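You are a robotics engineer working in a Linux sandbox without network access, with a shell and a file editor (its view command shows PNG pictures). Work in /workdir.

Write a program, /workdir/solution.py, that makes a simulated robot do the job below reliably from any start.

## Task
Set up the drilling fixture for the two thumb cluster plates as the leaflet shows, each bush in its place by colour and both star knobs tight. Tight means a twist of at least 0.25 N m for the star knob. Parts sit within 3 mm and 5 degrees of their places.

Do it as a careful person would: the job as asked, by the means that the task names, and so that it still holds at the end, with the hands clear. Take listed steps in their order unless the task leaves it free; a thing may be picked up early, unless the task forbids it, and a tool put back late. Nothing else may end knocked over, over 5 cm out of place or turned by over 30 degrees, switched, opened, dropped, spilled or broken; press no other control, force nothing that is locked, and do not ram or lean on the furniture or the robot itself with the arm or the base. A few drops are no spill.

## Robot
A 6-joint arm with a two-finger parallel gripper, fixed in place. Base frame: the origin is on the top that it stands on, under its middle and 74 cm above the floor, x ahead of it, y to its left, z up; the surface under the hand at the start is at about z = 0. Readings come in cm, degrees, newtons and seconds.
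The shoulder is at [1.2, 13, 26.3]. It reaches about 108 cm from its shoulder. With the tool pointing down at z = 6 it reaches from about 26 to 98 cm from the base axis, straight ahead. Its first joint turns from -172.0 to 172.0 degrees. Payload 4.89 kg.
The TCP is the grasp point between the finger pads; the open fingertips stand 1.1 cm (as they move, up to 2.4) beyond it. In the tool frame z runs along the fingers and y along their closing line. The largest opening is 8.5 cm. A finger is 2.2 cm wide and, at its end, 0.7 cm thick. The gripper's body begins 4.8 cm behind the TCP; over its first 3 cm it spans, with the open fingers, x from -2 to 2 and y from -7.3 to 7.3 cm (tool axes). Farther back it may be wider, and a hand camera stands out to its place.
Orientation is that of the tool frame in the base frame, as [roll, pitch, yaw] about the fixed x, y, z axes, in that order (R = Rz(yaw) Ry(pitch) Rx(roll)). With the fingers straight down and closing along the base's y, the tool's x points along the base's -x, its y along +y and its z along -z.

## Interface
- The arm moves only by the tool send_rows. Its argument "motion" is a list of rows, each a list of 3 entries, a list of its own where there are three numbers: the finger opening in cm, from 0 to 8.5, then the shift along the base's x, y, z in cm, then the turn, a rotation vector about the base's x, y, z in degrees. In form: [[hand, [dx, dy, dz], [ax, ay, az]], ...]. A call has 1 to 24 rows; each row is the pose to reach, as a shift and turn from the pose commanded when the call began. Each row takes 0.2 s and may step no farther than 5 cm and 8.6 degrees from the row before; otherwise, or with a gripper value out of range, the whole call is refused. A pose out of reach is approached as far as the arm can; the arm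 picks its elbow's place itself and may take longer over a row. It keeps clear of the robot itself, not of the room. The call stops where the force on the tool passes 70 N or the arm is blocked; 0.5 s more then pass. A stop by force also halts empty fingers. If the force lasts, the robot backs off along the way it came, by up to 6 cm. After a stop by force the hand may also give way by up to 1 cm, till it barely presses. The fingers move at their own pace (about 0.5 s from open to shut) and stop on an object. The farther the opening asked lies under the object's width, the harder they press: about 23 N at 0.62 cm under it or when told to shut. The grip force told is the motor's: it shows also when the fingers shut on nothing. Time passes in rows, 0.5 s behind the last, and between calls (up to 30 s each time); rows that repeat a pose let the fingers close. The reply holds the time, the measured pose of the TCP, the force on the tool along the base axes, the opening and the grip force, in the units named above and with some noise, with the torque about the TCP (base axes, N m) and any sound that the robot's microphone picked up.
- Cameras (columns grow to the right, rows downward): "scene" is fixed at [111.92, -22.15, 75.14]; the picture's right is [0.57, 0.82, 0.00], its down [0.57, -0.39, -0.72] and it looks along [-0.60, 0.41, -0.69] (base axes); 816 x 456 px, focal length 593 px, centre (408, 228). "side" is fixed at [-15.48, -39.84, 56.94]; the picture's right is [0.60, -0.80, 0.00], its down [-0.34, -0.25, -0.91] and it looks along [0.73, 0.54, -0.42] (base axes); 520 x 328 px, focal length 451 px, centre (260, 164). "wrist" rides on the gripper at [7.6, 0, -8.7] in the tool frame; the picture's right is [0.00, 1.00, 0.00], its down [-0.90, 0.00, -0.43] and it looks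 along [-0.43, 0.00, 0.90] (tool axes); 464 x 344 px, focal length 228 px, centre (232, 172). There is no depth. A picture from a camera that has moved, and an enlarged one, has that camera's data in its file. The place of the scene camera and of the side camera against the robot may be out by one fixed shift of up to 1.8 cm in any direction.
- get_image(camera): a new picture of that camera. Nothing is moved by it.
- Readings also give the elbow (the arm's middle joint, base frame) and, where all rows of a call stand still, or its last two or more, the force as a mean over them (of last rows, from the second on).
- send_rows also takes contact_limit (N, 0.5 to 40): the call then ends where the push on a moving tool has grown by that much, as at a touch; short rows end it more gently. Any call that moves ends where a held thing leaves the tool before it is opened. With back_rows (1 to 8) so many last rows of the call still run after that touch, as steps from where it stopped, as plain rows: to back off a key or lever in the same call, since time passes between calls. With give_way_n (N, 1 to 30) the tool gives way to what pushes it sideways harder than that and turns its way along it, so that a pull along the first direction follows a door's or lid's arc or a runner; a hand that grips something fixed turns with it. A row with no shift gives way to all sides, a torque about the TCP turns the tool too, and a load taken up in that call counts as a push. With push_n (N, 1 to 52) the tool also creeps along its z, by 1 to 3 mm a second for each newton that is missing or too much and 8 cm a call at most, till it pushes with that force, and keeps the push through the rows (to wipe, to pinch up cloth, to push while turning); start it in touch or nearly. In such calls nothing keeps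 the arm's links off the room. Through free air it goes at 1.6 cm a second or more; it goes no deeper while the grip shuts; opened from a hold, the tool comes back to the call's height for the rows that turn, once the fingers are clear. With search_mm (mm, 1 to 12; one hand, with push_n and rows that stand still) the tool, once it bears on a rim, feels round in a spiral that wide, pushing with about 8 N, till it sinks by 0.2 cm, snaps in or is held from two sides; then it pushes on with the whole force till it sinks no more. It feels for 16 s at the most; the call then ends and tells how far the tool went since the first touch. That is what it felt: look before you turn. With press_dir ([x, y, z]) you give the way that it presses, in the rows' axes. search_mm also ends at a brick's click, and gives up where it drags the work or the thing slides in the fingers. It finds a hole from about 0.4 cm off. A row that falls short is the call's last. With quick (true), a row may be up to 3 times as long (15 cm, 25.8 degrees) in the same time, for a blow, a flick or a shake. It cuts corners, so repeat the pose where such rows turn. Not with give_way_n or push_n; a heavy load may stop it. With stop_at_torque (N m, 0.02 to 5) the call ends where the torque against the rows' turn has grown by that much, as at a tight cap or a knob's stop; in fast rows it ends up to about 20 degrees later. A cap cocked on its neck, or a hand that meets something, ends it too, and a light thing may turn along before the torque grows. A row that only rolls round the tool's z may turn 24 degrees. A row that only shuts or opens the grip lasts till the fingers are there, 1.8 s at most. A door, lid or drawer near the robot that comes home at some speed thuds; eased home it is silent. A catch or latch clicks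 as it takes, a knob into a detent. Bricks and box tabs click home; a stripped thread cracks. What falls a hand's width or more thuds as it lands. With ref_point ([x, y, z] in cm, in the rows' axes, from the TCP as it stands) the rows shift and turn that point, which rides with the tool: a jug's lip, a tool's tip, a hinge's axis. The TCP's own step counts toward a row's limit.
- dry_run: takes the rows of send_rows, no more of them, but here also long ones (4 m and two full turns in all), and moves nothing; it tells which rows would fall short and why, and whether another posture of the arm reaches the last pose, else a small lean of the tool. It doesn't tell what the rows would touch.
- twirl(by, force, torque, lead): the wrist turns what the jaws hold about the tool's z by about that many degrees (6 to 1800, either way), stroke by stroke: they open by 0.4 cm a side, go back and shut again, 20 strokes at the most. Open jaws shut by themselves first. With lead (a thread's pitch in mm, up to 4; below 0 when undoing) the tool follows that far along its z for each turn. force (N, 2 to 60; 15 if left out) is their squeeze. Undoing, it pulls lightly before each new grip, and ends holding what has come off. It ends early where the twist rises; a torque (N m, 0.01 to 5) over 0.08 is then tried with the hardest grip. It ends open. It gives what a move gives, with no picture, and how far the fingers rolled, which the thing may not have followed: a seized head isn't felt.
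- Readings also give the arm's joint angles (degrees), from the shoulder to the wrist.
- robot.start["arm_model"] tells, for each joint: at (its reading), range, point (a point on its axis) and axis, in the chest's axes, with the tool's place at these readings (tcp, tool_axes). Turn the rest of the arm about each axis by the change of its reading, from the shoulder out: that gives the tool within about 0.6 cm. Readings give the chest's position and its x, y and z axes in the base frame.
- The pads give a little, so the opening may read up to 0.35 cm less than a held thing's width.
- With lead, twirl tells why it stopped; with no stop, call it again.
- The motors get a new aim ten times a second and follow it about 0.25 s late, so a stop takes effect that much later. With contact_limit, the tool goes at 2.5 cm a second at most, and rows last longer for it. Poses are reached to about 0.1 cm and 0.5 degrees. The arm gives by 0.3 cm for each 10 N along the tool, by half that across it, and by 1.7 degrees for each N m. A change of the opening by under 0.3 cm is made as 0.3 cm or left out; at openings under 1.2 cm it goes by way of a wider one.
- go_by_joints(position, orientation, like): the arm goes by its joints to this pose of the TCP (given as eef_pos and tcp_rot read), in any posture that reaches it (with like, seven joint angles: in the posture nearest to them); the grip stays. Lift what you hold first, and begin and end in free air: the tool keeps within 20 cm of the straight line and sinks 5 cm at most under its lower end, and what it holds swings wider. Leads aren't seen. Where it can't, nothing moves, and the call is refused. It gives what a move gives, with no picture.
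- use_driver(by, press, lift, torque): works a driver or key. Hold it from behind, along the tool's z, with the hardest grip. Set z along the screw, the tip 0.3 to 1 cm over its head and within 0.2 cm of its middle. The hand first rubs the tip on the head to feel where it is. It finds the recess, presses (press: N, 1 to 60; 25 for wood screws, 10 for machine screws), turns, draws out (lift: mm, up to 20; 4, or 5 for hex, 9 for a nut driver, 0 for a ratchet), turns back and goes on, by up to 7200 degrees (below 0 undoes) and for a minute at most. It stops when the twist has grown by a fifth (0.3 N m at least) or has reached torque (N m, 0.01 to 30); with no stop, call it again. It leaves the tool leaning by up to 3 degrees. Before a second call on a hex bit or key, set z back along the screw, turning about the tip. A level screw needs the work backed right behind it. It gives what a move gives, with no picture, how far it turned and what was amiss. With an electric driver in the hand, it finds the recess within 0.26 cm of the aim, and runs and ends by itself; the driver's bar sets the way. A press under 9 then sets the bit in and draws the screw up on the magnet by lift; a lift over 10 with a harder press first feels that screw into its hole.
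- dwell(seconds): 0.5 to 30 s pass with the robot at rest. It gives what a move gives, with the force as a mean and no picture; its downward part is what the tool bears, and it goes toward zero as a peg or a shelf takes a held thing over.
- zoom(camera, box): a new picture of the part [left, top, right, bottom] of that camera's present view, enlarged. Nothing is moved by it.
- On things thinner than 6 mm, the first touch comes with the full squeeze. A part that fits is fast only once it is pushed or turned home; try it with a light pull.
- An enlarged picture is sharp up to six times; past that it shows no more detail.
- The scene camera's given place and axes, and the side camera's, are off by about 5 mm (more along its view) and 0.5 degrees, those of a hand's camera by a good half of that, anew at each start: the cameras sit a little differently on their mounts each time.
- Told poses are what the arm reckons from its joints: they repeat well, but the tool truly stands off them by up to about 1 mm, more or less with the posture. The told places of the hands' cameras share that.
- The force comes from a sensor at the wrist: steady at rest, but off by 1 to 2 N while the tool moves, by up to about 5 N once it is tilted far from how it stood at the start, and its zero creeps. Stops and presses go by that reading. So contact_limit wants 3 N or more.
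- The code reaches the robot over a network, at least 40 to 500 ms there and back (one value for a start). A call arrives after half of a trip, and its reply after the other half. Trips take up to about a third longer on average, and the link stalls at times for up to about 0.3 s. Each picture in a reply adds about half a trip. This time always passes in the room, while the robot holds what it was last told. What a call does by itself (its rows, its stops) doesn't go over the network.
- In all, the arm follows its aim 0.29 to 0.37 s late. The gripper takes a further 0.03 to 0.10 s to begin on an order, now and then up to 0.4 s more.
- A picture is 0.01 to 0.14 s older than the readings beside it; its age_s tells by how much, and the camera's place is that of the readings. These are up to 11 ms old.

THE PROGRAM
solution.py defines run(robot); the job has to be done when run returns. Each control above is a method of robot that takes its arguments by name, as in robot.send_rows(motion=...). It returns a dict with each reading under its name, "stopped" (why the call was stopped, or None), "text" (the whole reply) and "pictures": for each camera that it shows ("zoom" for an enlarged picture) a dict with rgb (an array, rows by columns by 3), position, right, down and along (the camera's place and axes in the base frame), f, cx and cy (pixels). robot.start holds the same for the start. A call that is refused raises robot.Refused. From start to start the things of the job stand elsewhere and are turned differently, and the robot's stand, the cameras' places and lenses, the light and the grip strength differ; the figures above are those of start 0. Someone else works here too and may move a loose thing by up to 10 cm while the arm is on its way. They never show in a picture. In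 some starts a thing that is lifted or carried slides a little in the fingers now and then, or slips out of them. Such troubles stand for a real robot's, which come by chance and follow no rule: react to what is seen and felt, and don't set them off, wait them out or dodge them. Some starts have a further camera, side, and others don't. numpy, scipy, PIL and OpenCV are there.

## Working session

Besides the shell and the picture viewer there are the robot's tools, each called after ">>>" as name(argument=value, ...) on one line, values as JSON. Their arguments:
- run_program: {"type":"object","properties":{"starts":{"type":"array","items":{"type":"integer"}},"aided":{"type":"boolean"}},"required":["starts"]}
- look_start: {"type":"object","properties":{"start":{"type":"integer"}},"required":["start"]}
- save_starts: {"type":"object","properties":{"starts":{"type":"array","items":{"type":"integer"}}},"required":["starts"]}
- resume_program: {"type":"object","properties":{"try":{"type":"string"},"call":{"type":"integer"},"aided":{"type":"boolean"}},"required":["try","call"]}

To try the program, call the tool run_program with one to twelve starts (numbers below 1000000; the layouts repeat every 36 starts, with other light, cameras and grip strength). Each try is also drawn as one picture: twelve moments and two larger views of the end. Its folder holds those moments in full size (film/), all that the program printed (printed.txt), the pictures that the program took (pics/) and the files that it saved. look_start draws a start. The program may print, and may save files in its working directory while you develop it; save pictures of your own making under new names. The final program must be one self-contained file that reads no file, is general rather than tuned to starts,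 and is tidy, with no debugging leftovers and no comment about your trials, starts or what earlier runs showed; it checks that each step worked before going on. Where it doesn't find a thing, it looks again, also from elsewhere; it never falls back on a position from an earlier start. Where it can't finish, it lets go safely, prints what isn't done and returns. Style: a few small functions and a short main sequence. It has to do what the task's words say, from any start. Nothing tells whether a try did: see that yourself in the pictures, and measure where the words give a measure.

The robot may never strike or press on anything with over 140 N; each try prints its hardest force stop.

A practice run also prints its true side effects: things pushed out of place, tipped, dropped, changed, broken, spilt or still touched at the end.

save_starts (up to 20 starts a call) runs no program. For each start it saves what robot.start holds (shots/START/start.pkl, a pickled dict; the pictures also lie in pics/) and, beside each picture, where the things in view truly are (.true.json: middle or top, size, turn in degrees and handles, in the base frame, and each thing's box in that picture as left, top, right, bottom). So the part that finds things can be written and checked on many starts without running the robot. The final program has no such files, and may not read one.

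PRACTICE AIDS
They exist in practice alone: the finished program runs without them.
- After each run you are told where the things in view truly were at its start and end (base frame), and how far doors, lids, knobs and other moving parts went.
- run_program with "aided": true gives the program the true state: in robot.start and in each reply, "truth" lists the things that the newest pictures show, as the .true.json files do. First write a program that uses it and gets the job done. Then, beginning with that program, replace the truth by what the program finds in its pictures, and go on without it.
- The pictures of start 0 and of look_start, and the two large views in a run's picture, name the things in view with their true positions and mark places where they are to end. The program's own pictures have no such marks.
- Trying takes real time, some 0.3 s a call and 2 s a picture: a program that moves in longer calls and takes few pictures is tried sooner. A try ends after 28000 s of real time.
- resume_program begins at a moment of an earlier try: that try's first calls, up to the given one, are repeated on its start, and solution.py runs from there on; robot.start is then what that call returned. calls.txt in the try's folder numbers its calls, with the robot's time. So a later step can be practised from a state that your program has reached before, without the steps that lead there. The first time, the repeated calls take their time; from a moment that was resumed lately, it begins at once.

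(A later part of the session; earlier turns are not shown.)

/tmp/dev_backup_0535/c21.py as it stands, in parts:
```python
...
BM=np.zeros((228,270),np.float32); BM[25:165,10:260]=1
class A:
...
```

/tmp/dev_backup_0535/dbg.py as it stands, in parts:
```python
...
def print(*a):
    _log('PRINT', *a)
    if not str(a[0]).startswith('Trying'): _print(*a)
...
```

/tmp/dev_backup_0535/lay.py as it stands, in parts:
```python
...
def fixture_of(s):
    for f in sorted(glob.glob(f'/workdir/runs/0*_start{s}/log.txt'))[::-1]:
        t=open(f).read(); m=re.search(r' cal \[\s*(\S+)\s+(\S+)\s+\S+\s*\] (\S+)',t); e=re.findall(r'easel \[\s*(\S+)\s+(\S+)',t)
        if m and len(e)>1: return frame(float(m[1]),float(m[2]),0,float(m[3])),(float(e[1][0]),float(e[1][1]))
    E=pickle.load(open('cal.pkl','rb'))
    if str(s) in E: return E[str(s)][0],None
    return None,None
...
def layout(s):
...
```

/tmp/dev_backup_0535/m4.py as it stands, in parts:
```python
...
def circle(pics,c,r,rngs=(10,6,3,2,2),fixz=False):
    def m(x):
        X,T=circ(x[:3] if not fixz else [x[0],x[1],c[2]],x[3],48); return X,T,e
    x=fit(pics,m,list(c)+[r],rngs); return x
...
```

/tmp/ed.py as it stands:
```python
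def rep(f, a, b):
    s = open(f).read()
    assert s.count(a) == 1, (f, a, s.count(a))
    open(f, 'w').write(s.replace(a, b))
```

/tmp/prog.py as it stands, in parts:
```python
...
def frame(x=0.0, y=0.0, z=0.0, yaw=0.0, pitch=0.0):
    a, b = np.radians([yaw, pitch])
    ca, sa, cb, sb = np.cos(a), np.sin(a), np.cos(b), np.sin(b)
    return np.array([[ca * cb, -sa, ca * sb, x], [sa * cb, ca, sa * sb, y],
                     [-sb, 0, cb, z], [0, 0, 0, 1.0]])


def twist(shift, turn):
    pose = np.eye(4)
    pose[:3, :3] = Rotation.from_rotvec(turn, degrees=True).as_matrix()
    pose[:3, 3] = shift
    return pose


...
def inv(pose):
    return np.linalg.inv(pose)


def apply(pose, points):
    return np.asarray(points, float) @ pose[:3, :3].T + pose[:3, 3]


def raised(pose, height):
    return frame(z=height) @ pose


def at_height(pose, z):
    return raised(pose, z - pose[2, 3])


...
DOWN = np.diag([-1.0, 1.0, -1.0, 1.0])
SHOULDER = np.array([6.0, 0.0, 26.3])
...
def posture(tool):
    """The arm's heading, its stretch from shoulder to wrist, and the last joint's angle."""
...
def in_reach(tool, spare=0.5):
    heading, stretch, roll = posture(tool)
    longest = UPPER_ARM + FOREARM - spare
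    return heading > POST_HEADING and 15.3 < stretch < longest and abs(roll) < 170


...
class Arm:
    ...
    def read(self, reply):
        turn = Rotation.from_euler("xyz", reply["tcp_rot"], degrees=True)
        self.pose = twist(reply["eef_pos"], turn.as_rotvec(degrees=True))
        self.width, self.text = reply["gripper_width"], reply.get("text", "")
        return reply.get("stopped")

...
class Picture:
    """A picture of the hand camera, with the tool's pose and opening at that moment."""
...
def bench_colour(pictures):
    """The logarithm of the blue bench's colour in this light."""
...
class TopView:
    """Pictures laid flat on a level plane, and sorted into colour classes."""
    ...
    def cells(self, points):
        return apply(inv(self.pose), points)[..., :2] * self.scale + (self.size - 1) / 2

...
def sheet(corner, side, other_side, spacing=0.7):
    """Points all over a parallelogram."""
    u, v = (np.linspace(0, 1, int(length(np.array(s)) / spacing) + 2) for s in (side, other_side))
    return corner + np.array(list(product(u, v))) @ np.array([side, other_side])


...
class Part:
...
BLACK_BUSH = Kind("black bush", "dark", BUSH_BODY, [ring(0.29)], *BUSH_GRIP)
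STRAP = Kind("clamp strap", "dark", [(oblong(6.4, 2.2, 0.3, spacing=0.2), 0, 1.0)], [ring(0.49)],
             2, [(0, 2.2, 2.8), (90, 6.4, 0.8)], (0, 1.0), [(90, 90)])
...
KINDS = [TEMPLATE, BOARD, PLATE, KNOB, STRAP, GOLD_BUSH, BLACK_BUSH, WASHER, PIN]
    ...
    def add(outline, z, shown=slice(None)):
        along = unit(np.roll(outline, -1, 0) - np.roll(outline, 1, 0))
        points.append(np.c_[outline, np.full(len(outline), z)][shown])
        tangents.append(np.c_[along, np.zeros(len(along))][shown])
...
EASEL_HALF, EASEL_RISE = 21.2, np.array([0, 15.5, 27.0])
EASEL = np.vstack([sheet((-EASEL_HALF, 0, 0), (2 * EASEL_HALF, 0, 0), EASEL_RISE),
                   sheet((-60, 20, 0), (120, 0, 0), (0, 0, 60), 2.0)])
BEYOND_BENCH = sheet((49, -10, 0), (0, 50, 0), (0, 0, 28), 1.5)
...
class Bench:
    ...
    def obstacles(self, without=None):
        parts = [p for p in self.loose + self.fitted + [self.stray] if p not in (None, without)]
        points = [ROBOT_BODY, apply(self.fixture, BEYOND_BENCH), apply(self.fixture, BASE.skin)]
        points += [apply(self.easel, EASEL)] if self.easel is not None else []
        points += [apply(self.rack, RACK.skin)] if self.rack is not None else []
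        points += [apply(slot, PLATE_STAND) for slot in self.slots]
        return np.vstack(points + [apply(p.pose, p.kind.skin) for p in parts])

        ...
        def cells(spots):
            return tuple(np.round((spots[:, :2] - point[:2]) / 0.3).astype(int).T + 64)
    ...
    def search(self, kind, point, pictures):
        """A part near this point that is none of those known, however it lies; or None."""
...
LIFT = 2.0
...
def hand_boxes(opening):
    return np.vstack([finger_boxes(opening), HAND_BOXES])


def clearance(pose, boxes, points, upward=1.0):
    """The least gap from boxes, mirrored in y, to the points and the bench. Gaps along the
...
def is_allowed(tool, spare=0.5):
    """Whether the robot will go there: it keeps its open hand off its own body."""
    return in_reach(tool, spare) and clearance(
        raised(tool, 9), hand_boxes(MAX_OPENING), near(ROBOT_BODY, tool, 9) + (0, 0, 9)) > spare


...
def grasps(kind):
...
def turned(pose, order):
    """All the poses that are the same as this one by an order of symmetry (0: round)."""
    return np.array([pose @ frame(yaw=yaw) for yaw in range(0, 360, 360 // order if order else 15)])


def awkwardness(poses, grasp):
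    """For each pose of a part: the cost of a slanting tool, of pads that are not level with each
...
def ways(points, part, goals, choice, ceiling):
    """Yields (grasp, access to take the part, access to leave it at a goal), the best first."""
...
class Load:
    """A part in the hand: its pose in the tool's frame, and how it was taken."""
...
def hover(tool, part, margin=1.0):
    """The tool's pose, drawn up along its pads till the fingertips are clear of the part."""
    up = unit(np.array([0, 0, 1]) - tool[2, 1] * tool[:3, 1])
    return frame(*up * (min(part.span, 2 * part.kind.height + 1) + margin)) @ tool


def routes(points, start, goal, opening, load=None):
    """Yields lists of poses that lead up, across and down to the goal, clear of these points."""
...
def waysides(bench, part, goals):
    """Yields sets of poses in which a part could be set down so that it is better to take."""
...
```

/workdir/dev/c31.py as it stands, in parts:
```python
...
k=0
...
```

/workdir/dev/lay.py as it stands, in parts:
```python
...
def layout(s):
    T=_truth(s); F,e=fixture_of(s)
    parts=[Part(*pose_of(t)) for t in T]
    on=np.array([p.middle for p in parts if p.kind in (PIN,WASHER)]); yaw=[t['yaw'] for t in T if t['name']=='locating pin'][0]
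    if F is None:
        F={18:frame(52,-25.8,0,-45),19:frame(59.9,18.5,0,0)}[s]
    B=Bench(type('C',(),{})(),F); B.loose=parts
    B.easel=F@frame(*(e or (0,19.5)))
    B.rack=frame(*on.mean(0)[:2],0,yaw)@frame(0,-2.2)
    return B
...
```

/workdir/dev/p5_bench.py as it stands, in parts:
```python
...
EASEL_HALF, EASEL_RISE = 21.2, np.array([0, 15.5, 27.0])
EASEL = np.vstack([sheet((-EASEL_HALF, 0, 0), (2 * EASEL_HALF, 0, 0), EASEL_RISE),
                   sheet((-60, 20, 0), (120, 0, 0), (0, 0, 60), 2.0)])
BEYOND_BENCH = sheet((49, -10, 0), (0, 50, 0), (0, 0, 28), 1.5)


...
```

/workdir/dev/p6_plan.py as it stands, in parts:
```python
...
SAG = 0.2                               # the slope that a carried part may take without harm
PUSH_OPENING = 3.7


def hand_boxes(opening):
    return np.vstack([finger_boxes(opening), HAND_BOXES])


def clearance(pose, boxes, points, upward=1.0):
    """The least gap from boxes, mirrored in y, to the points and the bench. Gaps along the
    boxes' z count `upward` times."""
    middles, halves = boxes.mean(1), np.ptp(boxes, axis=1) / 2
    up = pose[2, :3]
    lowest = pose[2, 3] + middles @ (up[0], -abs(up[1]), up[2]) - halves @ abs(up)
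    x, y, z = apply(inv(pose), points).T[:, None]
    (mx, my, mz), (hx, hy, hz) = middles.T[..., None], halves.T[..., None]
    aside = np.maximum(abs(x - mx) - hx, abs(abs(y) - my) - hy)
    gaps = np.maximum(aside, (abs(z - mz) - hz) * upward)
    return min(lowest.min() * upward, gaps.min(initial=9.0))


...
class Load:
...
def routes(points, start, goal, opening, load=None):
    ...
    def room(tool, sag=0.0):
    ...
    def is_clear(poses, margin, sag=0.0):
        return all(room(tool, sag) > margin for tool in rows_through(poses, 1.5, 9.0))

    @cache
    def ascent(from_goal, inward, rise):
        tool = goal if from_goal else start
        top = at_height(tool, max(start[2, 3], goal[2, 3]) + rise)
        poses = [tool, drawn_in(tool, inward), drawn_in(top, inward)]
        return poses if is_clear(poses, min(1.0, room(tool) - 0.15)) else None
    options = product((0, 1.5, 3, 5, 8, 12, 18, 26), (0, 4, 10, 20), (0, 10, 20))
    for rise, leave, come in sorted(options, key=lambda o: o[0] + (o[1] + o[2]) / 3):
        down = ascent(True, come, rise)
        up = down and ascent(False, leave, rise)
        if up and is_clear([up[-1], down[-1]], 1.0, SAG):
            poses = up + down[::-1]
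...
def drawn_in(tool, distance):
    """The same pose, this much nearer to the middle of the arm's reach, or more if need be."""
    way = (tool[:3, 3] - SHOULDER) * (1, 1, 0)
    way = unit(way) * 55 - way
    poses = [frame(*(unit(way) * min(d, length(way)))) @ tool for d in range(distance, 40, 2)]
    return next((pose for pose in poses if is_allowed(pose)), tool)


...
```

```bash
cd /workdir/dev; cat > c32.py <<'E'
from c21 import *
B=layout(34); T=B.fixture
part=[p for p in B.loose if p.kind is STRAP and p.middle[1]>40][0]
n=len(sheet((-EASEL_HALF, 0, 0), (2 * EASEL_HALF, 0, 0), EASEL_RISE))
easel,wall=apply(B.easel,EASEL[:n]),apply(B.easel,EASEL[n:])
seen=set()
for g in grasps(STRAP):
    if g.style[2]!=0 or g.style in seen: continue
    seen.add(g.style)
    for i,o in enumerate(turned(part.pose,2)):
        tool=o@g.tool
        if awkwardness(o[None],g)[0]<9 and in_reach(tool,-1.5):
            bx=hand_boxes(g.width+1.2)
            print(g.style[:2],i,np.round(posture(tool),1),in_reach(raised(tool,8)),'easel',np.array([clearance(raised(tool,9),b[None],easel+(0,0,9),2.5) for b in bx]).round(1),'wall',np.array([clearance(raised(tool,9),b[None],wall+(0,0,9),2.5) for b in bx]).round(1))
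import json
from PIL import Image
def load(f):
    d=json.load(open(f)); d['rgb']=np.array(Image.open(f[:-4]+'png').convert('RGB')); return Picture(d,8.5,twist([-0.09,-0.19,-0.29],[-0.27,0.04,0.07]))
ims=[]
for run,s in (('035_start34',34),):
    fs=sorted(glob.glob(f'../runs/{run}/pics/*zoom.json'))
    P=[load(f) for f in fs[:12]]
    import prog; prog.LEAST_STEEPNESS=0.3
    V=TopView(P,bench_colour(P),T,(110,100),7); im=V.rgb.astype(np.uint8).copy()
    for p in np.vstack([wall[wall[:,2]<0.1],easel[easel[:,2]<0.1],apply(T,BEYOND_BENCH[BEYOND_BENCH[:,2]<.1])]): cv2.circle(im,tuple(V.cells(p).astype(int).tolist()),1,(255,0,0),-1)
    cv2.imwrite('/tmp/d.png',im[::-1,:,::-1])
E
timeout 500 python3 c32.py
```

```text
((0, 2.2, 2.8), -48) 0 [34.5 82.3 84.8] False easel [6.5 6.1 4.9 3.9 4.5 4.7 8.9 4.4] wall [ 3.5  3.8  1.6 -1.1 -1.9  0.8 -0.5 -1.9]
((0, 2.2, 2.8), -42) 0 [33.3 82.  83.7] False easel [6.7 6.1 4.6 3.7 3.8 4.  8.4 3.2] wall [ 3.9  4.2  2.2 -1.2 -1.9  2.  -0.8 -1.9]
((0, 2.2, 2.8), -36) 0 [32.  81.8 82.6] False easel [6.9 6.3 4.3 3.2 3.1 4.2 7.9 2. ] wall [ 3.7  3.7  1.6 -0.9 -1.2  2.3 -0.8 -2.1]
((0, 2.2, 2.8), -30) 0 [30.6 81.6 81.5] False easel [7.1 6.5 4.3 2.6 2.1 4.5 6.8 0.4] wall [ 3.6  3.9  2.3 -0.1 -1.2  3.  -1.1 -2.3]
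((0, 2.2, 2.8), -24) 0 [29.1 81.6 80.3] False easel [ 7.1  6.7  4.3  1.9  1.8  4.7  5.9 -1.2] wall [ 4.1  4.3  2.5  0.2 -1.2  3.9 -1.1 -2.3]
((0, 2.2, 2.8), -18) 0 [27.5 81.6 79. ] False easel [ 7.4  6.7  4.5  1.4  1.8  4.7  4.8 -2.3] wall [ 4.4  4.3  2.5  0.6 -0.2  5.  -1.1 -2.3]
((0, 2.2, 2.8), -12) 0 [25.9 81.7 77.6] False easel [ 7.4  6.9  4.5  1.4  1.8  4.7  4.  -2.3] wall [ 4.4  4.3  2.5  1.1  0.3  5.4 -1.1 -2.3]
((0, 2.2, 2.8), -12) 1 [  19.4   83.1 -109. ] False easel [7.6 7.1 4.7 1.4 2.5 4.5 5.9 2.2] wall [4.9 4.5 4.1 3.3 3.4 3.9 8.  3.9]
((0, 2.2, 2.8), -6) 0 [24.3 81.9 76.2] False easel [ 7.6  6.9  4.7  1.5  1.8  4.7  4.  -1.4] wall [ 4.8  4.3  3.   1.9  1.8  6.5 -1.1 -0.7]
((0, 2.2, 2.8), -6) 1 [  21.    82.6 -107.1] False easel [7.6 7.1 4.7 1.4 1.8 4.6 5.3 0.7] wall [4.9 4.3 3.9 2.4 3.4 2.9 7.7 2.3]
((0, 2.2, 2.8), 0) 0 [22.6 82.2 74.6] False easel [ 7.6  6.9  4.7  1.6  1.8  5.1  3.8 -0.2] wall [4.9 4.3 3.6 2.2 2.4 7.  0.  1.3]
((0, 2.2, 2.8), 0) 1 [  22.6   82.2 -105.4] False easel [ 7.6  6.9  4.7  1.6  1.8  4.7  4.8 -0.2] wall [4.9 4.3 3.6 2.2 2.4 2.3 6.9 1.3]
((0, 2.2, 2.8), 6) 0 [21.  82.6 72.9] False easel [7.6 7.1 4.7 1.4 1.8 5.7 3.7 0.7] wall [4.9 4.3 3.9 2.4 3.4 7.6 0.3 2.3]
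((0, 2.2, 2.8), 6) 1 [  24.3   81.9 -103.8] False easel [ 7.6  6.9  4.7  1.5  1.8  4.7  4.  -1.4] wall [ 4.8  4.3  3.   1.9  1.8  1.8  6.3 -0.7]
((0, 2.2, 2.8), 12) 0 [19.4 83.1 71. ] False easel [7.6 7.1 4.7 1.4 2.5 6.2 3.5 2.2] wall [4.9 4.5 4.1 3.3 3.4 8.3 1.3 3.9]
((0, 2.2, 2.8), 12) 1 [  25.9   81.7 -102.4] False easel [ 7.4  6.9  4.5  1.4  1.8  4.7  4.  -2.3] wall [ 4.4  4.3  2.5  1.1  0.3  0.8  4.9 -2.3]
((0, 2.2, 2.8), 18) 1 [  27.5   81.6 -101. ] False easel [ 7.4  6.7  4.5  1.4  1.8  5.2  4.  -2.3] wall [ 4.4  4.3  2.5  0.6 -0.2  0.5  4.4 -2.3]
((0, 2.2, 2.8), 24) 1 [ 29.1  81.6 -99.7] False easel [ 7.1  6.7  4.3  1.9  1.8  6.1  3.7 -1.2] wall [ 4.1  4.3  2.5  0.2 -1.2 -0.2  3.4 -2.3]
((0, 2.2, 2.8), 30) 1 [ 30.6  81.6 -98.5] False easel [7.1 6.5 4.3 2.6 2.1 7.2 3.5 0.4] wall [ 3.6  3.9  2.3 -0.1 -1.2 -0.8  3.  -2.3]
((0, 2.2, 2.8), 36) 1 [ 32.   81.8 -97.4] False easel [6.9 6.3 4.3 3.2 3.1 8.1 3.3 2. ] wall [ 3.7  3.7  1.6 -0.9 -1.2 -0.8  1.8 -2.1]
((0, 2.2, 2.8), 42) 1 [ 33.3  82.  -96.3] False easel [6.7 6.1 4.6 3.7 3.8 8.6 3.1 3.2] wall [ 3.9  4.2  2.2 -1.2 -1.9 -0.8  0.7 -1.9]
((0, 2.2, 2.8), 48) 1 [ 34.5  82.3 -95.2] False easel [6.5 6.1 4.9 3.9 4.5 9.  2.8 4.4] wall [ 3.5  3.8  1.6 -1.1 -1.9 -0.8  0.3 -1.9]
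((90, 6.4, 0.8), -48) 0 [ 18.7  68.3 -13.2] True easel [ 9.   9.   7.1  1.9 -1.9  0.4 -1.2 -0.5] wall [4.2 3.6 3.2 3.9 6.6 6.8 9.  8. ]
((90, 6.4, 0.8), -42) 0 [ 19.2  68.9 -14.2] True easel [ 9.   9.   6.8  1.9 -1.9  1.3 -1.2 -0.7] wall [4.  3.6 3.  3.8 6.  6.4 8.8 7.4]
((90, 6.4, 0.8), -36) 0 [ 19.7  69.9 -15. ] True easel [ 8.9  8.9  6.5  2.3 -1.9  2.4 -1.2 -1.1] wall [3.2 3.6 3.  3.2 5.9 5.6 8.7 6.1]
((90, 6.4, 0.8), -30) 0 [ 20.2  71.2 -15.5] True easel [ 8.4  8.7  6.4  2.7 -1.9  3.4 -1.2 -1.6] wall [3.3 3.6 3.  2.7 4.8 5.1 8.6 5.4]
((90, 6.4, 0.8), -24) 0 [ 20.7  72.9 -15.9] True easel [ 8.2  8.5  6.4  3.1 -1.9  4.4 -1.2 -1.8] wall [3.4 3.6 3.  2.7 4.5 4.4 7.7 4.9]
((90, 6.4, 0.8), -18) 0 [ 21.2  74.9 -16. ] True easel [ 8.   8.3  6.5  3.7 -1.8  5.6 -1.2 -1.8] wall [3.4 3.6 2.4 2.7 3.6 4.4 7.5 3.7]
((90, 6.4, 0.8), -12) 0 [ 21.7  77.2 -16. ] True easel [ 8.3  8.3  6.6  4.2 -0.7  6.8 -1.2 -1.8] wall [3.  3.6 1.8 2.2 3.6 3.6 7.1 3.1]
((90, 6.4, 0.8), -6) 0 [ 22.2  79.6 -15.7] True easel [ 8.4  8.7  7.   5.1  0.5  7.9 -1.2 -1.3] wall [3.1 3.6 1.8 1.5 3.  3.2 6.4 2.5]
((90, 6.4, 0.8), 0) 0 [ 22.6  82.2 -15.4] False easel [ 8.7  9.   7.6  5.9  2.   9.  -1.2 -0.2] wall [3.1 3.4 1.8 1.5 2.4 3.2 6.3 1.3]
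((90, 6.4, 0.8), 0) 1 [ 22.6  82.2 164.6] False easel [ 8.7  9.   7.6  5.9  2.   1.7  8.7 -0.2] wall [3.1 3.4 1.8 1.5 2.4 6.8 0.5 1.3]
((90, 6.4, 0.8), 6) 1 [ 22.2  79.6 164.3] True easel [ 8.4  8.7  7.   5.1  0.5  0.8  7.3 -1.3] wall [3.1 3.6 1.8 1.5 3.  6.8 1.5 2.5]
((90, 6.4, 0.8), 12) 1 [ 21.7  77.2 164. ] True easel [ 8.3  8.3  6.6  4.2 -0.7 -0.   6.2 -1.8] wall [3.  3.6 1.8 2.2 3.6 7.1 1.5 3.1]
((90, 6.4, 0.8), 18) 1 [ 21.2  74.9 164. ] True easel [ 8.   8.3  6.5  3.7 -1.8 -0.5  4.8 -1.8] wall [3.4 3.6 2.4 2.7 3.6 7.8 2.6 3.7]
((90, 6.4, 0.8), 24) 1 [ 20.7  72.9 164.1] True easel [ 8.2  8.5  6.4  3.1 -1.9 -0.6  3.5 -1.8] wall [3.4 3.6 3.  2.7 4.5 8.  2.7 4.9]
((90, 6.4, 0.8), 30) 1 [ 20.2  71.2 164.5] True easel [ 8.4  8.7  6.4  2.7 -1.9 -0.8  2.3 -1.6] wall [3.3 3.6 3.  2.7 4.8 8.  3.9 5.4]
((90, 6.4, 0.8), 36) 1 [ 19.7  69.9 165. ] True easel [ 8.9  8.9  6.5  2.3 -1.9 -0.9  1.2 -1.1] wall [3.2 3.6 3.  3.2 5.9 8.4 3.9 6.1]
((90, 6.4, 0.8), 42) 1 [ 19.2  68.9 165.8] True easel [ 9.   9.   6.8  1.9 -1.9 -0.8  0.2 -0.7] wall [4.  3.6 3.  3.8 6.  9.  5.  7.4]
((90, 6.4, 0.8), 48) 1 [ 18.7  68.3 166.8] True easel [ 9.   9.   7.1  1.9 -1.9 -0.8 -1.  -0.5] wall [4.2 3.6 3.2 3.9 6.6 9.  5.5 8. ]
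```

View /tmp/d.png

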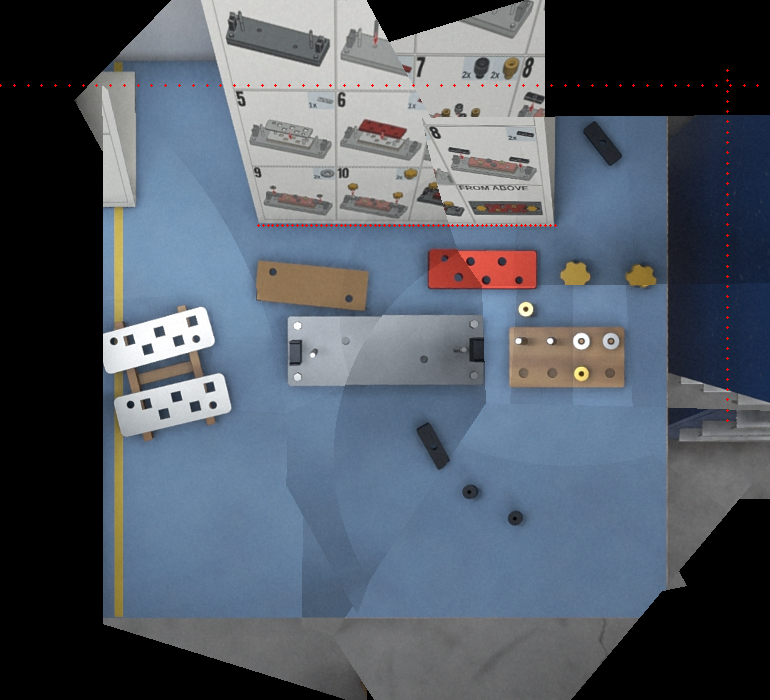

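```bash
cd /workdir/dev; cat > c33.py <<'E'
from lay import *
import json,prog
from PIL import Image
prog.LEAST_STEEPNESS=0.3
def load(f):
    d=json.load(open(f)); d['rgb']=np.array(Image.open(f[:-4]+'png').convert('RGB')); return Picture(d,8.5,np.eye(4))
ims=[]
for run in sorted(glob.glob('../runs/03[23]_*')):
    t=open(run+'/log.txt').read(); m=re.search(r'c(\d+) +cal \[\s*(\S+)\s+(\S+)\s+\S+\s*\] (\S+)',t); e=re.findall(r'easel \[\s*(\S+)\s+(\S+)',t)
    T=frame(float(m[2]),float(m[3]),0,float(m[4])); n=int(re.search(r'c(\d+) +stock',t)[1])
    P=[load(f) for f in sorted(glob.glob(run+'/pics/*zoom.json')) if int(f.split('/')[-1][:3])<=n+3]
    V=TopView(P,bench_colour(P),T,(120,110),2); im=V.rgb.astype(np.uint8).copy()
    for p in [(x,41.5,0) for x in range(-60,60,2)]+[(40.5,y,0) for y in range(-50,50,2)]: im[tuple(V.cells(apply(T,p)).astype(int)[::-1])]=(255,0,0)
    im=im[::-1].copy(); cv2.putText(im,run[-2:]+' %s'%(e[1],),(2,212),0,0.4,(255,255,0)); ims.append(im)
cv2.imwrite('/tmp/d.png',np.vstack([np.hstack(ims[i:i+4]) for i in range(0,16,4)])[...,::-1])
E
timeout 500 python3 c33.py
```

```text
(no output)
```

View /tmp/d.png

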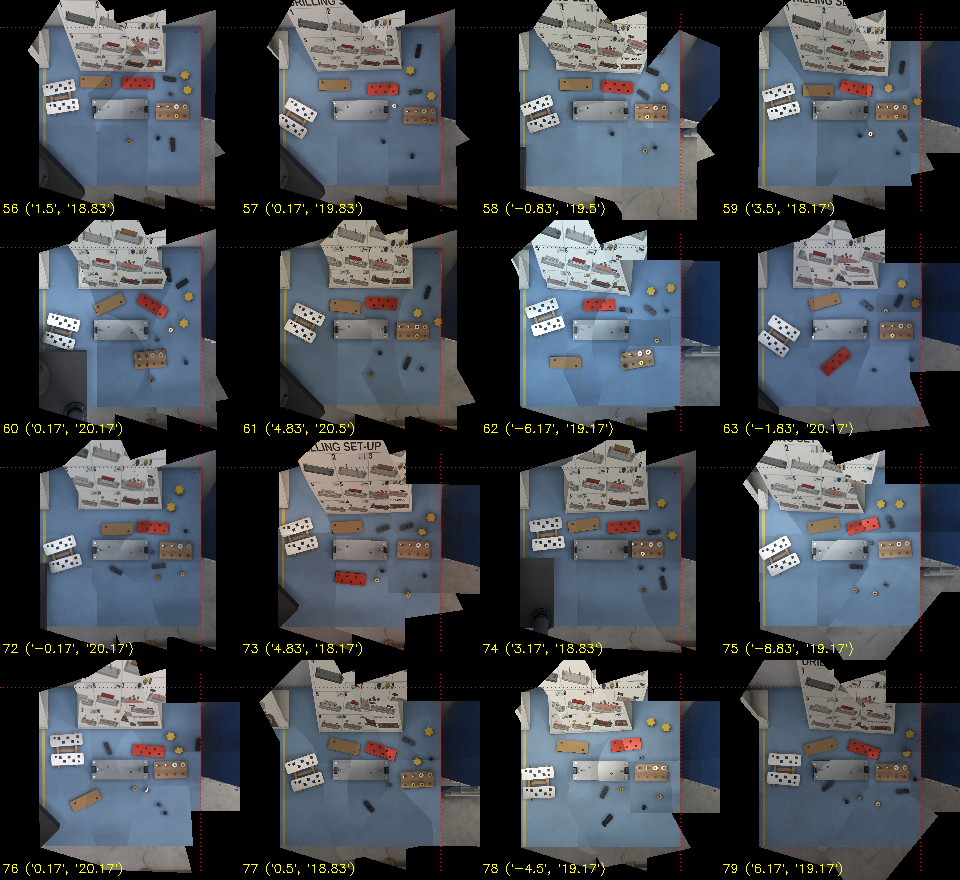

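```bash
cd /workdir/dev; cat > /tmp/e2.py <<'E'
from ed import rep
rep('p5_bench.py', """EASEL = np.vstack([sheet((-EASEL_HALF, 0, 0), (2 * EASEL_HALF, 0, 0), EASEL_RISE),
                   sheet((-60, 20, 0), (120, 0, 0), (0, 0, 60), 2.0)])
BEYOND_BENCH = sheet((49, -10, 0), (0, 50, 0), (0, 0, 28), 1.5)
""", """EASEL = sheet((-EASEL_HALF, 0, 0), (2 * EASEL_HALF, 0, 0), EASEL_RISE)
BEYOND_BENCH = np.vstack([sheet((49, -10, 0), (0, 50, 0), (0, 0, 28), 1.5),
                          sheet((-60, 40.5, 0), (120, 0, 0), (0, 0, 60), 2.0)])
""")
rep('p6_plan.py', '''    """The least gap from boxes, mirrored in y, to the points and the bench. Gaps along the
    boxes' z count `upward` times."""''', '''    """The least gap from boxes, mirrored in y, to the points and the bench. A box that is square
    about z stands for a cylinder. Gaps along the boxes' z count `upward` times."""''')
rep('p6_plan.py', """    aside = np.maximum(abs(x - mx) - hx, abs(abs(y) - my) - hy)
""", """    aside = np.maximum(abs(x - mx) - hx, abs(abs(y) - my) - hy)
    is_round = np.isclose(halves[:, 0], 2 * halves[:, 1]) & np.isclose(middles[:, 1], halves[:, 1])
    aside[is_round] = np.hypot(x, y) - hx[is_round]
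""")
E
PYTHONPATH=/tmp python3 /tmp/e2.py; sed -i "s/F={18:frame(52,-25.8,0,-45),19:frame(59.9,18.5,0,0)}\[s\]/F={18:frame(52,-25.8,0,-45),19:frame(59.9,18.5,0,0),28:frame(60,23.5),29:frame(18.5,-45,0,-90),30:frame(55,23.5),31:frame(60,18.5),32:frame(52,-25.8,0,-45),33:frame(55,23.5),35:frame(60,23.5)}[s]/" lay.py; python3 - <<'E'
from devlib import *
for o in (0,1,2.2,4,5.6,8.5):
    b=hand_boxes(o); m,h=b.mean(1),np.ptp(b,axis=1)/2
    print(o,np.isclose(h[:,0],2*h[:,1])&np.isclose(m[:,1],h[:,1]))
print([(k.name,k.half) for k in KINDS])
E
timeout 500 python3 c31.py
```

```text
0 [False False False False  True False False  True]
1 [False False False False  True False False  True]
2.2 [False False False False  True False False  True]
4 [False False False False  True False False  True]
5.6 [False False False False  True False False  True]
8.5 [False False False False  True False False  True]
[('drill template', array([7.8, 2.8])), ('backing board', array([7.8, 2.8])), ('thumb cluster plate', array([7.8, 2.8])), ('star knob', array([2.  , 1.87])), ('clamp strap', array([3.2, 1.1])), ('gold bush', array([0.97, 0.97])), ('black bush', array([0.97, 0.97])), ('clamp washer', array([1.11, 1.11])), ('locating pin', array([0.5, 0.5]))]
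radius 93.19248896772744
Counter({'reach': 2150, 'room': 585, 'rise8': 12, 'ok': 9})
['CLAMP STRAP  13s']
```

```bash
cd /workdir/dev; cat > c34.py <<'E'
from c21 import *
B=layout(34); T=B.fixture
B.map=type('M',(),dict(classes={'bench':BM},scale=3,points=lambda s,c:apply(B.fixture,np.c_[(c-np.array([134.5,113.5]))/3,0*c[:,0]])))()
part=[p for p in B.loose if p.kind is STRAP and p.middle[1]>40][0]
goal=T@frame(9.8,0,4.3); goals=turned(goal,2)
pts=B.obstacles(without=part)
a=A(); a.pose=frame(*T[:2,3],25,0)@DOWN
G=next(waysides(B,part,goals)); print(apply(inv(T),G[0][:3,3]),len(G))
k=0
for g,take,leave in ways(pts,part,G,grasps(STRAP),13):
    load=Load(STRAP,inv(g.tool),take)
    come=next(routes(B.obstacles(),a.pose,hover(take.tool,part),take.opening),None)
    carry=next(routes(pts,raised(take.tool,LIFT),raised(leave.tool,2),take.width,load),None)
    print(g.style,'%.1f %.1f %.1f'%(g.cost,take.cost,leave.cost),np.round(posture(take.tool),1),come is not None,carry is not None)
    for h in (0,2,4,6,8,10,14): print('   ',h,is_allowed(raised(take.tool,h),.2),np.array([clearance(raised(take.tool,h),b[None],pts) for b in hand_boxes(take.opening)]).round(1))
    k+=1
    if k>3: break
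E
timeout 500 python3 c34.py
```

```text
[ -5.5  -15.83   0.  ] 24
((90, 6.4, 0.8), 6, -0.6) 2.1 0.7 0.2 [ 22.3  80.2 164.4] False False
    0 True [0.6 1.3 3.4 3.2 1.7 0.8 3.1 0.6]
    2 True [2.6 3.3 3.4 3.2 1.8 0.5 3.1 0.7]
    4 True [4.6 4.8 3.4 3.2 2.  0.5 3.1 0.9]
    6 True [4.6 4.8 3.4 2.8 2.1 0.6 3.1 1.2]
    8 True [4.6 4.8 3.4 2.4 2.2 0.8 3.1 1.7]
    10 True [4.6 4.7 3.4 1.8 2.4 1.3 3.1 2.1]
    14 True [3.6 3.7 2.4 0.9 2.7 2.4 3.  4.7]
((90, 6.4, 0.8), 6, -1.2) 2.3 0.7 0.2 [ 22.4  80.8 164.5] False False
    0 True [0.6 1.3 3.4 3.2 2.1 1.4 2.5 1. ]
    2 True [2.6 3.3 3.4 3.2 2.2 0.8 2.5 1.1]
    4 True [4.6 4.2 3.4 3.2 2.4 0.8 2.5 1.3]
    6 True [4.6 4.2 3.4 3.2 2.5 0.9 2.5 1.5]
    8 True [4.6 4.2 3.4 2.8 2.7 1.  2.5 1.8]
    10 True [4.6 4.2 3.4 2.2 2.8 1.3 2.5 2.3]
    14 False [4.  4.2 3.  1.2 3.1 2.4 2.4 4.6]
((90, 6.4, 0.8), 6, -0.6) 2.7 0.7 0.2 [ 22.3  80.2 164.3] False False
    0 True [0.7 1.4 3.4 3.2 1.7 0.8 3.1 0.6]
    2 True [2.7 3.4 3.4 3.2 1.8 0.5 3.1 0.7]
    4 True [4.6 4.8 3.4 3.2 2.  0.5 3.1 0.9]
    6 True [4.6 4.8 3.4 2.8 2.1 0.6 3.1 1.2]
    8 True [4.6 4.8 3.4 2.3 2.2 0.8 3.1 1.7]
    10 True [4.6 4.6 3.4 1.8 2.4 1.3 3.1 2.1]
    14 True [3.5 3.7 2.4 0.9 2.7 2.6 3.  4.8]
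((90, 6.4, 0.8), 6, -1.2) 3.0 0.7 0.2 [ 22.4  80.8 164.5] False False
    0 True [0.7 1.4 3.4 3.2 2.1 1.4 2.5 1. ]
    2 True [2.7 3.4 3.4 3.2 2.2 0.8 2.5 1.1]
    4 True [4.6 4.2 3.4 3.2 2.4 0.8 2.5 1.3]
    6 True [4.6 4.2 3.4 3.2 2.5 0.9 2.5 1.5]
    8 True [4.6 4.3 3.4 2.8 2.7 1.  2.5 1.8]
    10 True [4.6 4.3 3.4 2.2 2.8 1.3 2.5 2.3]
    14 False [4.  4.1 2.9 1.2 3.1 2.5 2.4 4.7]
```

```bash
cd /workdir/dev; cat > /tmp/e3.py <<'E'
from ed import rep
rep('p6_plan.py', """    def ascent(from_goal, inward, rise):
        tool = goal if from_goal else start
        top = at_height(tool, max(start[2, 3], goal[2, 3]) + rise)
        poses = [tool, drawn_in(tool, inward), drawn_in(top, inward)]
        return poses if is_clear(poses, min(1.0, room(tool) - 0.15)) else None
    options = product((0, 1.5, 3, 5, 8, 12, 18, 26), (0, 4, 10, 20), (0, 10, 20))
    for rise, leave, come in sorted(options, key=lambda o: o[0] + (o[1] + o[2]) / 3):
        down = ascent(True, come, rise)
        up = down and ascent(False, leave, rise)
""", """    def ascent(from_goal, rise, inward, swing):
        tool = goal if from_goal else start
        top = drawn_in(at_height(tool, max(start[2, 3], goal[2, 3]) + rise), inward)
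        poses = [tool, drawn_in(tool, inward), top]
        poses += [frame(*SHOULDER, swing) @ frame(*-SHOULDER) @ top] if swing else []
        return poses if is_clear(poses, min(1.0, room(tool) - 0.15)) else None
    for rise, leave, come in DETOURS:
        down = ascent(True, rise, *come)
        up = down and ascent(False, rise, *leave)
""")
rep('p6_plan.py', """PUSH_OPENING = 3.7
""", """PUSH_OPENING = 3.7

# A route rises, and at either end it may draw in or swing aside about the arm's first joint.
EXITS = [(0, 0), (10, 0), (20, 0), (0, -12), (0, 12)]
DETOURS = sorted(product((0, 1.5, 3, 5, 8, 12, 18, 26), EXITS + [(4, 0)], EXITS),
                 key=lambda d: d[0] + sum(inward / 3 + abs(swing) for inward, swing in d[1:]))
""")
E
PYTHONPATH=/tmp python3 /tmp/e3.py; timeout 500 python3 c34.py | grep -v "^    "; (time timeout 550 python3 c21.py $(seq 0 17) > /tmp/a.txt) 2>&1 | grep real & (timeout 550 python3 c21.py $(seq 18 35) > /tmp/b.txt); wait; cat /tmp/a.txt /tmp/b.txt
```

```text
[ -5.5  -15.83   0.  ] 24
((90, 6.4, 0.8), 6, -0.6) 2.1 0.7 0.2 [ 22.3  80.2 164.4] False False
((90, 6.4, 0.8), 6, -1.2) 2.3 0.7 0.2 [ 22.4  80.8 164.5] False False
((90, 6.4, 0.8), 6, -0.6) 2.7 0.7 0.2 [ 22.3  80.2 164.3] False False
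((90, 6.4, 0.8), 6, -1.2) 3.0 0.7 0.2 [ 22.4  80.8 164.5] False False
real	5m39.116s
0 thu l18 t0.6 p2.3 | thu l12 t0.4 p2.1 | gol l0 t0.0 p0.1 3s | gol l0 t0.0 p0.0 2s | bla l0 t0.0 p0.0 3s | bla l0 t0.0 p1.0 3s
1 thu l6 t0.2 p1.7 | gol l0 t0.0 p0.0 2s | bla l0 t0.0 p0.0 2s | bla l0 t0.0 p1.0 3s
2 thu l24 t0.8 p2.8 | gol l0 t0.0 p0.0 2s | gol l12 t0.6 p0.4 5s | bla l0 t0.0 p0.0 2s | bla l0 t0.0 p1.0 3s
3 thu l6 t0.3 p1.7 | bla l0 t0.0 p0.0 2s | bla l0 t0.0 p1.0 2s
4 gol l0 t0.0 p0.0 2s | bla l0 t0.0 p1.0 3s | cla l12 t0.7 p0.4
5 gol l0 t0.0 p0.1 2s | gol l0 t0.1 p0.0 2s | bla l0 t0.0 p0.0 2s | bla l0 t0.0 p1.0 4s | STAR KNOB  at [ 11. -16.] relay l12/12 t0.4 tilt0 ok 1s
6 gol l0 t0.0 p0.1 2s | gol l0 t0.0 p0.1 2s | bla l0 t0.0 p0.0 2s | bla l0 t0.0 p1.0 3s | STAR KNOB  at [  8. -16.] relay l12/12 t0.4 tilt0 ok 1s | STAR KNOB  at [ 11. -16.] relay l24/24 t1.4 tilt0 ok 1s
7 gol l0 t0.0 p0.1 2s | gol l0 t0.0 p0.0 2s | bla l0 t0.0 p0.0 2s | bla l0 t0.0 p1.0 3s | STAR KNOB  at [ 11. -16.] relay l6/6 t0.2 tilt0 ok 1s
8 thu l12 t0.6 p1.8 | thu l18 t0.7 p2.3 | DRILL TEMPLATE  at [21. 14.] relay l0/0 t0.0 tilt0 STUCK 4s | gol l0 t0.0 p0.0 2s | gol l0 t0.0 p0.0 2s | bla l0 t0.2 p0.0 4s | bla l0 t0.1 p1.0 4s
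9 thu l48 t1.6 p3.6 | gol l0 t0.0 p0.1 3s | gol l0 t0.0 p0.1 2s | bla l0 t0.0 p0.0 2s | bla l0 t0.3 p1.0 7s
10 thu l12 t0.5 p2.2 | gol l0 t0.0 p0.1 2s | gol l0 t0.0 p0.1 3s | bla l0 t0.0 p0.0 2s | bla l0 t0.0 p1.0 3s
11 gol l0 t0.3 p0.1 4s | gol l0 t0.1 p0.0 3s | bla l0 t0.0 p0.0 2s | bla l0 t0.0 p1.0 3s | STAR KNOB  at [ 13. -16.] relay l6/6 t0.2 tilt0 ok 1s
12 thu l18 t0.7 p2.3 | THUMB CLUSTER PLATE push[42, 42, 48, 48, 36, 36, 42, 42, 48, 48, 36, 36, 54, 42, 42, 48, 48, 36, 36, 54] 3s | gol l0 t0.0 p0.1 2s | gol l0 t0.0 p0.0 2s | bla l0 t0.0 p0.0 2s | bla l0 t0.0 p1.0 3s
13 thu l12 t0.5 p2.1 | gol l0 t0.0 p0.1 2s | gol l0 t0.0 p0.0 2s | bla l0 t0.0 p0.0 2s | bla l0 t0.0 p1.0 3s
14 gol l0 t0.0 p0.1 2s | gol l0 t0.0 p0.0 2s | bla l0 t0.0 p0.0 2s | BLACK BUSH  17s | cla l18 t0.9 p0.6
15 thu l12 t0.4 p1.8 | bla l0 t0.0 p1.0 3s
16 thu l18 t0.7 p2.4 | bla l0 t0.0 p1.0 3s | cla l18 t1.0 p0.6
17 thu l6 t0.3 p1.5 | gol l0 t0.3 p0.1 3s | gol l0 t0.2 p0.0 3s | BLACK BUSH  8s | STAR KNOB  at [  8. -16.] relay l6/6 t0.2 tilt0 ok 1s | STAR KNOB  at [ 13. -16.] relay l12/12 t0.5 tilt0 ok 1s
18 gol l0 t0.0 p0.0 2s | gol l0 t0.1 p0.0 3s | bla l0 t0.0 p0.0 3s | bla l0 t0.0 p1.0 3s | cla l12 t0.8 p0.9 3s
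19 gol l0 t0.0 p0.1 2s | gol l0 t0.1 p0.0 2s | bla l0 t0.0 p0.0 2s | bla l0 t0.0 p0.3 4s | STAR KNOB  at [ 11. -16.] relay l6/6 t0.2 tilt0 ok 1s | STAR KNOB  at [ 11. -16.] relay l12/12 t0.4 tilt0 ok 1s
20 gol l0 t0.0 p0.1 2s | gol l0 t0.1 p0.0 2s | bla l0 t0.0 p1.0 3s
21 thu l18 t1.0 p2.4 | THUMB CLUSTER PLATE push[42, 42, 48, 36, 36, 54, 42, 42, 48, 48, 36, 36, 54, 42, 42, 48, 48, 36, 36, 54] at [ -3. -16.] relay l48/48 t3.0 tilt0 ok 2s | gol l0 t0.1 p0.1 2s | bla l0 t0.0 p1.0 2s
22 thu l6 t0.2 p1.7 | gol l0 t0.0 p0.1 2s | bla l0 t0.0 p1.0 2s | STAR KNOB  at [  8. -16.] relay l12/12 t0.5 tilt0 ok 1s
23 gol l0 t0.1 p0.0 2s | bla l0 t0.0 p1.0 2s | cla l6 t0.4 p0.4 | STAR KNOB  at [ 13. -16.] relay l6/6 t0.2 tilt0 ok 1s
24 BACKING BOARD  at [-5. 13.] relay l0/0 t0.0 tilt0 STUCK 4s | thu l24 t0.9 p2.8 | THUMB CLUSTER PLATE push[42, 42, 48, 48, 42, 42, 48, 48, 54, 42, 42, 48, 48, 54] 3s | gol l0 t0.0 p0.1 2s | gol l12 t0.7 p0.5 6s | bla l0 t0.0 p1.0 3s | cla l0 t0.0 p0.0 3s | CLAMP STRAP  at [22. 10.] relay l12/12 t1.3 tilt0 ok 5s
25 thu l30 t1.3 p3.1 | gol l0 t0.0 p0.1 2s | gol l0 t0.1 p0.1 2s | bla l0 t0.0 p0.0 2s | bla l0 t0.0 p1.0 3s
26 gol l0 t0.1 p0.1 3s | gol l0 t0.0 p0.0 2s | bla l0 t0.0 p0.0 2s | bla l0 t0.0 p1.0 3s | STAR KNOB  at [ -1. -16.] relay l12/12 t0.4 tilt0 ok 2s
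27 thu l24 t0.9 p2.5 | gol l0 t0.0 p0.1 3s | gol l0 t0.0 p0.0 2s | bla l0 t0.0 p0.0 2s | bla l0 t0.0 p1.0 3s | STAR KNOB  at [  9. -16.] relay l6/6 t0.2 tilt0 ok 1s | STAR KNOB  at [ 13. -16.] relay l12/12 t0.4 tilt0 ok 1s
28 gol l0 t0.0 p0.1 2s | gol l0 t0.0 p0.0 2s | bla l0 t0.0 p0.0 2s | bla l0 t0.1 p1.0 3s | CLAMP STRAP  at [ 11. -16.] relay l18/18 t1.0 tilt0 ok 2s | STAR KNOB  at [ 13. -16.] relay l18/18 t0.7 tilt0 ok 1s
29 thu l12 t0.4 p1.8 | THUMB CLUSTER PLATE push[42, 42, 48, 48, 36, 36, 54, 42, 42, 48, 48, 36, 36, 54, 42, 42, 48, 48, 36, 36, 54] at [-12.  12.] relay l36/36 t2.3 tilt0 ok 3s | gol l0 t0.3 p0.0 3s | gol l6 t0.4 p0.2 4s | bla l0 t0.0 p0.0 2s | bla l0 t0.0 p1.0 3s
30 gol l0 t0.3 p0.0 5s | gol l0 t0.0 p0.0 2s | bla l0 t0.0 p0.0 2s | bla l0 t0.0 p1.0 3s | STAR KNOB  at [ 11. -16.] relay l12/12 t0.5 tilt0 ok 1s
31 thu l12 t0.4 p2.1 | gol l0 t0.0 p0.1 2s | gol l0 t0.0 p0.0 2s | bla l0 t0.0 p0.0 2s | bla l0 t0.1 p1.0 4s | STAR KNOB  at [  8. -16.] relay l12/12 t0.5 tilt0 ok 1s
32 thu l18 t0.6 p2.3 | gol l0 t0.0 p0.0 2s | gol l0 t0.0 p0.0 2s | bla l0 t0.0 p0.0 3s | bla l0 t0.0 p1.0 3s
33 gol l0 t0.0 p0.1 2s | bla l0 t0.0 p1.0 2s
34 thu l18 t0.6 p2.3 | thu l6 t0.2 p1.5 | gol l0 t0.2 p0.1 3s | gol l0 t0.1 p0.0 2s | bla l0 t0.0 p1.0 2s | CLAMP STRAP  15s
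35 bla l0 t0.0 p0.0 2s | bla l0 t0.1 p1.0 3s | CLAMP STRAP  8s | STAR KNOB  at [ 11. -16.] relay l24/24 t1.4 tilt0 ok 1s
```

```bash
cd /workdir/dev; cat >> c34.py <<'E'
g,take,leave=next(ways(pts,part,G,grasps(STRAP),13))
for h in (2,6,10,12):
  for s in (0,-1,-2,-4,-6,-9,-12,-16):
    t=frame(*SHOULDER,s)@frame(*-SHOULDER)@raised(take.tool,h)
    print(h,s,apply(inv(T),t[:3,3]).round(1),is_allowed(t,.2),np.array([clearance(t,b[None],pts) for b in hand_boxes(take.opening)]).round(1))
E
timeout 500 python3 c34.py | tail -32; python3 - <<'E'
from c21 import *
for s,k in ((14,BLACK_BUSH),(17,BLACK_BUSH),(35,STRAP)):
    B=layout(s); print(s,B.fixture[:2,3],'easel',apply(inv(B.fixture),B.easel[:3,3]),[(p.kind.name[:9],apply(inv(B.fixture),p.middle).round(1).tolist()) for p in B.loose if p.kind.radius<4])
E
```

```text
2 0 [31.3 29.6  4.1] True [2.6 3.3 3.4 3.2 1.8 0.5 3.1 0.7]
2 -1 [32.2 28.2  4.1] True [2.6 3.3 4.5 3.8 2.8 1.1 3.7 1.7]
2 -2 [33.  26.7  4.1] True [2.6 3.3 5.2 3.7 3.7 1.8 4.6 2.7]
2 -4 [34.5 23.9  4.1] True [2.6 3.3 3.8 3.6 5.6 3.1 4.3 4.7]
2 -6 [35.9 20.9  4.1] True [2.6 2.9 3.1 3.7 7.4 4.5 3.3 6.7]
2 -9 [37.9 16.4  4.1] True [1.5 1.8 3.1 4.6 7.5 7.4 1.7 7. ]
2 -12 [39.6 11.8  4.1] True [2.  2.4 3.1 3.6 5.9 7.4 0.2 5.5]
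2 -16 [41.5  5.6  4.1] True [ 0.8  0.7  2.9  2.8  4.2  7.4 -0.9  3.8]
6 0 [31.3 29.6  8.1] True [4.6 4.8 3.4 2.8 2.1 0.6 3.1 1.2]
6 -1 [32.2 28.2  8.1] True [5.4 5.7 4.5 2.7 3.1 1.3 3.7 2.3]
6 -2 [33.  26.7  8.1] True [5.3 5.6 4.3 2.6 4.  2.  4.6 3.4]
6 -4 [34.5 23.9  8.1] True [5.2 5.  4.2 2.6 5.9 3.9 4.3 5.5]
6 -6 [35.9 20.9  8.1] True [3.6 4.3 4.4 3.9 7.7 6.  3.3 7.7]
6 -9 [37.9 16.4  8.1] True [3.6 4.3 4.9 4.6 7.4 8.9 1.7 7.1]
6 -12 [39.6 11.8  8.1] True [3.6 4.3 3.7 3.6 5.8 8.6 0.2 5.6]
6 -16 [41.5  5.6  8.1] True [ 3.4  3.7  3.   2.8  4.1  7.5 -0.9  3.8]
10 0 [31.3 29.6 12.1] True [4.6 4.7 3.4 1.8 2.4 1.3 3.1 2.1]
10 -1 [32.2 28.2 12.1] True [4.5 4.7 3.5 1.7 3.4 2.3 3.7 3.2]
10 -2 [33.  26.7 12.1] True [4.4 4.7 3.4 1.7 4.4 3.2 4.6 4.3]
10 -4 [34.5 23.9 12.1] True [4.5 4.5 3.3 2.9 6.3 5.4 4.2 6.6]
10 -6 [35.9 20.9 12.1] True [5.9 5.7 4.5 4.2 8.3 7.2 3.3 8.7]
10 -9 [37.9 16.4 12.1] True [5.8 5.5 4.9 4.6 7.4 9.  1.7 7. ]
10 -12 [39.6 11.8 12.1] True [4.7 4.6 3.8 3.6 5.8 8.6 0.3 5.5]
10 -16 [41.5  5.6 12.1] True [ 3.5  3.8  2.9  2.7  4.1  7.5 -0.9  3.8]
12 0 [31.3 29.6 14.1] True [4.  4.3 3.  1.3 2.5 1.8 3.  2.8]
12 -1 [32.2 28.2 14.1] True [3.9 4.2 2.9 1.3 3.5 2.8 3.7 3.8]
12 -2 [33.  26.7 14.1] True [3.9 4.1 2.9 1.5 4.5 3.9 4.6 4.9]
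12 -4 [34.5 23.9 14.1] True [4.7 4.5 3.3 2.9 6.5 5.9 4.3 7.1]
12 -6 [35.9 20.9 14.1] True [6.  5.9 4.8 4.3 8.6 8.  3.3 8.9]
12 -9 [37.9 16.4 14.1] True [5.9 5.5 4.9 4.6 7.4 9.  1.7 7.1]
12 -12 [39.6 11.8 14.1] True [4.7 4.7 3.7 3.6 5.8 8.6 0.2 5.5]
12 -16 [41.5  5.6 14.1] True [ 3.4  3.7  2.9  2.8  4.2  7.4 -0.9  3.8]
14 [55.08 18.51] easel [-5.17 19.5   0.  ] [('gold bush', [11.5, -9.4, 1.0]), ('black bus', [18.0, -9.5, 1.0]), ('black bus', [35.5, -3.0, 0.3]), ('gold bush', [22.2, -15.6, 1.0]), ('locating ', [19.9, 1.2, 3.0]), ('clamp str', [32.2, 25.5, 0.5]), ('clamp was', [27.9, 1.2, 2.2]), ('locating ', [23.9, 1.2, 3.0]), ('clamp str', [2.2, 12.5, 0.5]), ('clamp was', [31.9, 1.2, 2.2]), ('star knob', [34.3, 7.8, 1.3]), ('star knob', [25.9, 23.3, 1.3])]
17 [59.95 23.51] easel [-0.17 19.83  0.  ] [('gold bush', [12.6, -6.5, 1.0]), ('black bus', [4.8, -9.4, 1.0]), ('black bus', [35.5, -2.9, 0.1]), ('gold bush', [26.7, 5.7, 1.0]), ('locating ', [20.0, 1.2, 3.0]), ('clamp str', [5.3, -15.8, 0.5]), ('clamp was', [28.0, 1.2, 2.2]), ('locating ', [24.0, 1.2, 3.0]), ('clamp str', [26.3, 12.9, 0.5]), ('clamp was', [32.0, 1.2, 2.2]), ('star knob', [35.6, 10.9, 1.3]), ('star knob', [28.3, 21.0, 1.3])]
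35 [60.  23.5] easel [ 0.  19.5  0. ] [('gold bush', [7.1, -19.6, 1.0]), ('black bus', [15.2, 4.8, 1.0]), ('black bus', [26.6, 9.7, 1.0]), ('gold bush', [19.0, -11.2, 1.0]), ('locating ', [21.4, 1.6, 3.0]), ('clamp str', [31.9, -16.8, 0.5]), ('clamp was', [29.4, 1.7, 2.2]), ('locating ', [25.4, 1.7, 3.0]), ('clamp str', [24.7, 27.2, 0.5]), ('clamp was', [33.4, 1.8, 2.2]), ('star knob', [25.3, 15.0, 1.3]), ('star knob', [34.9, 22.2, 1.3])]
```

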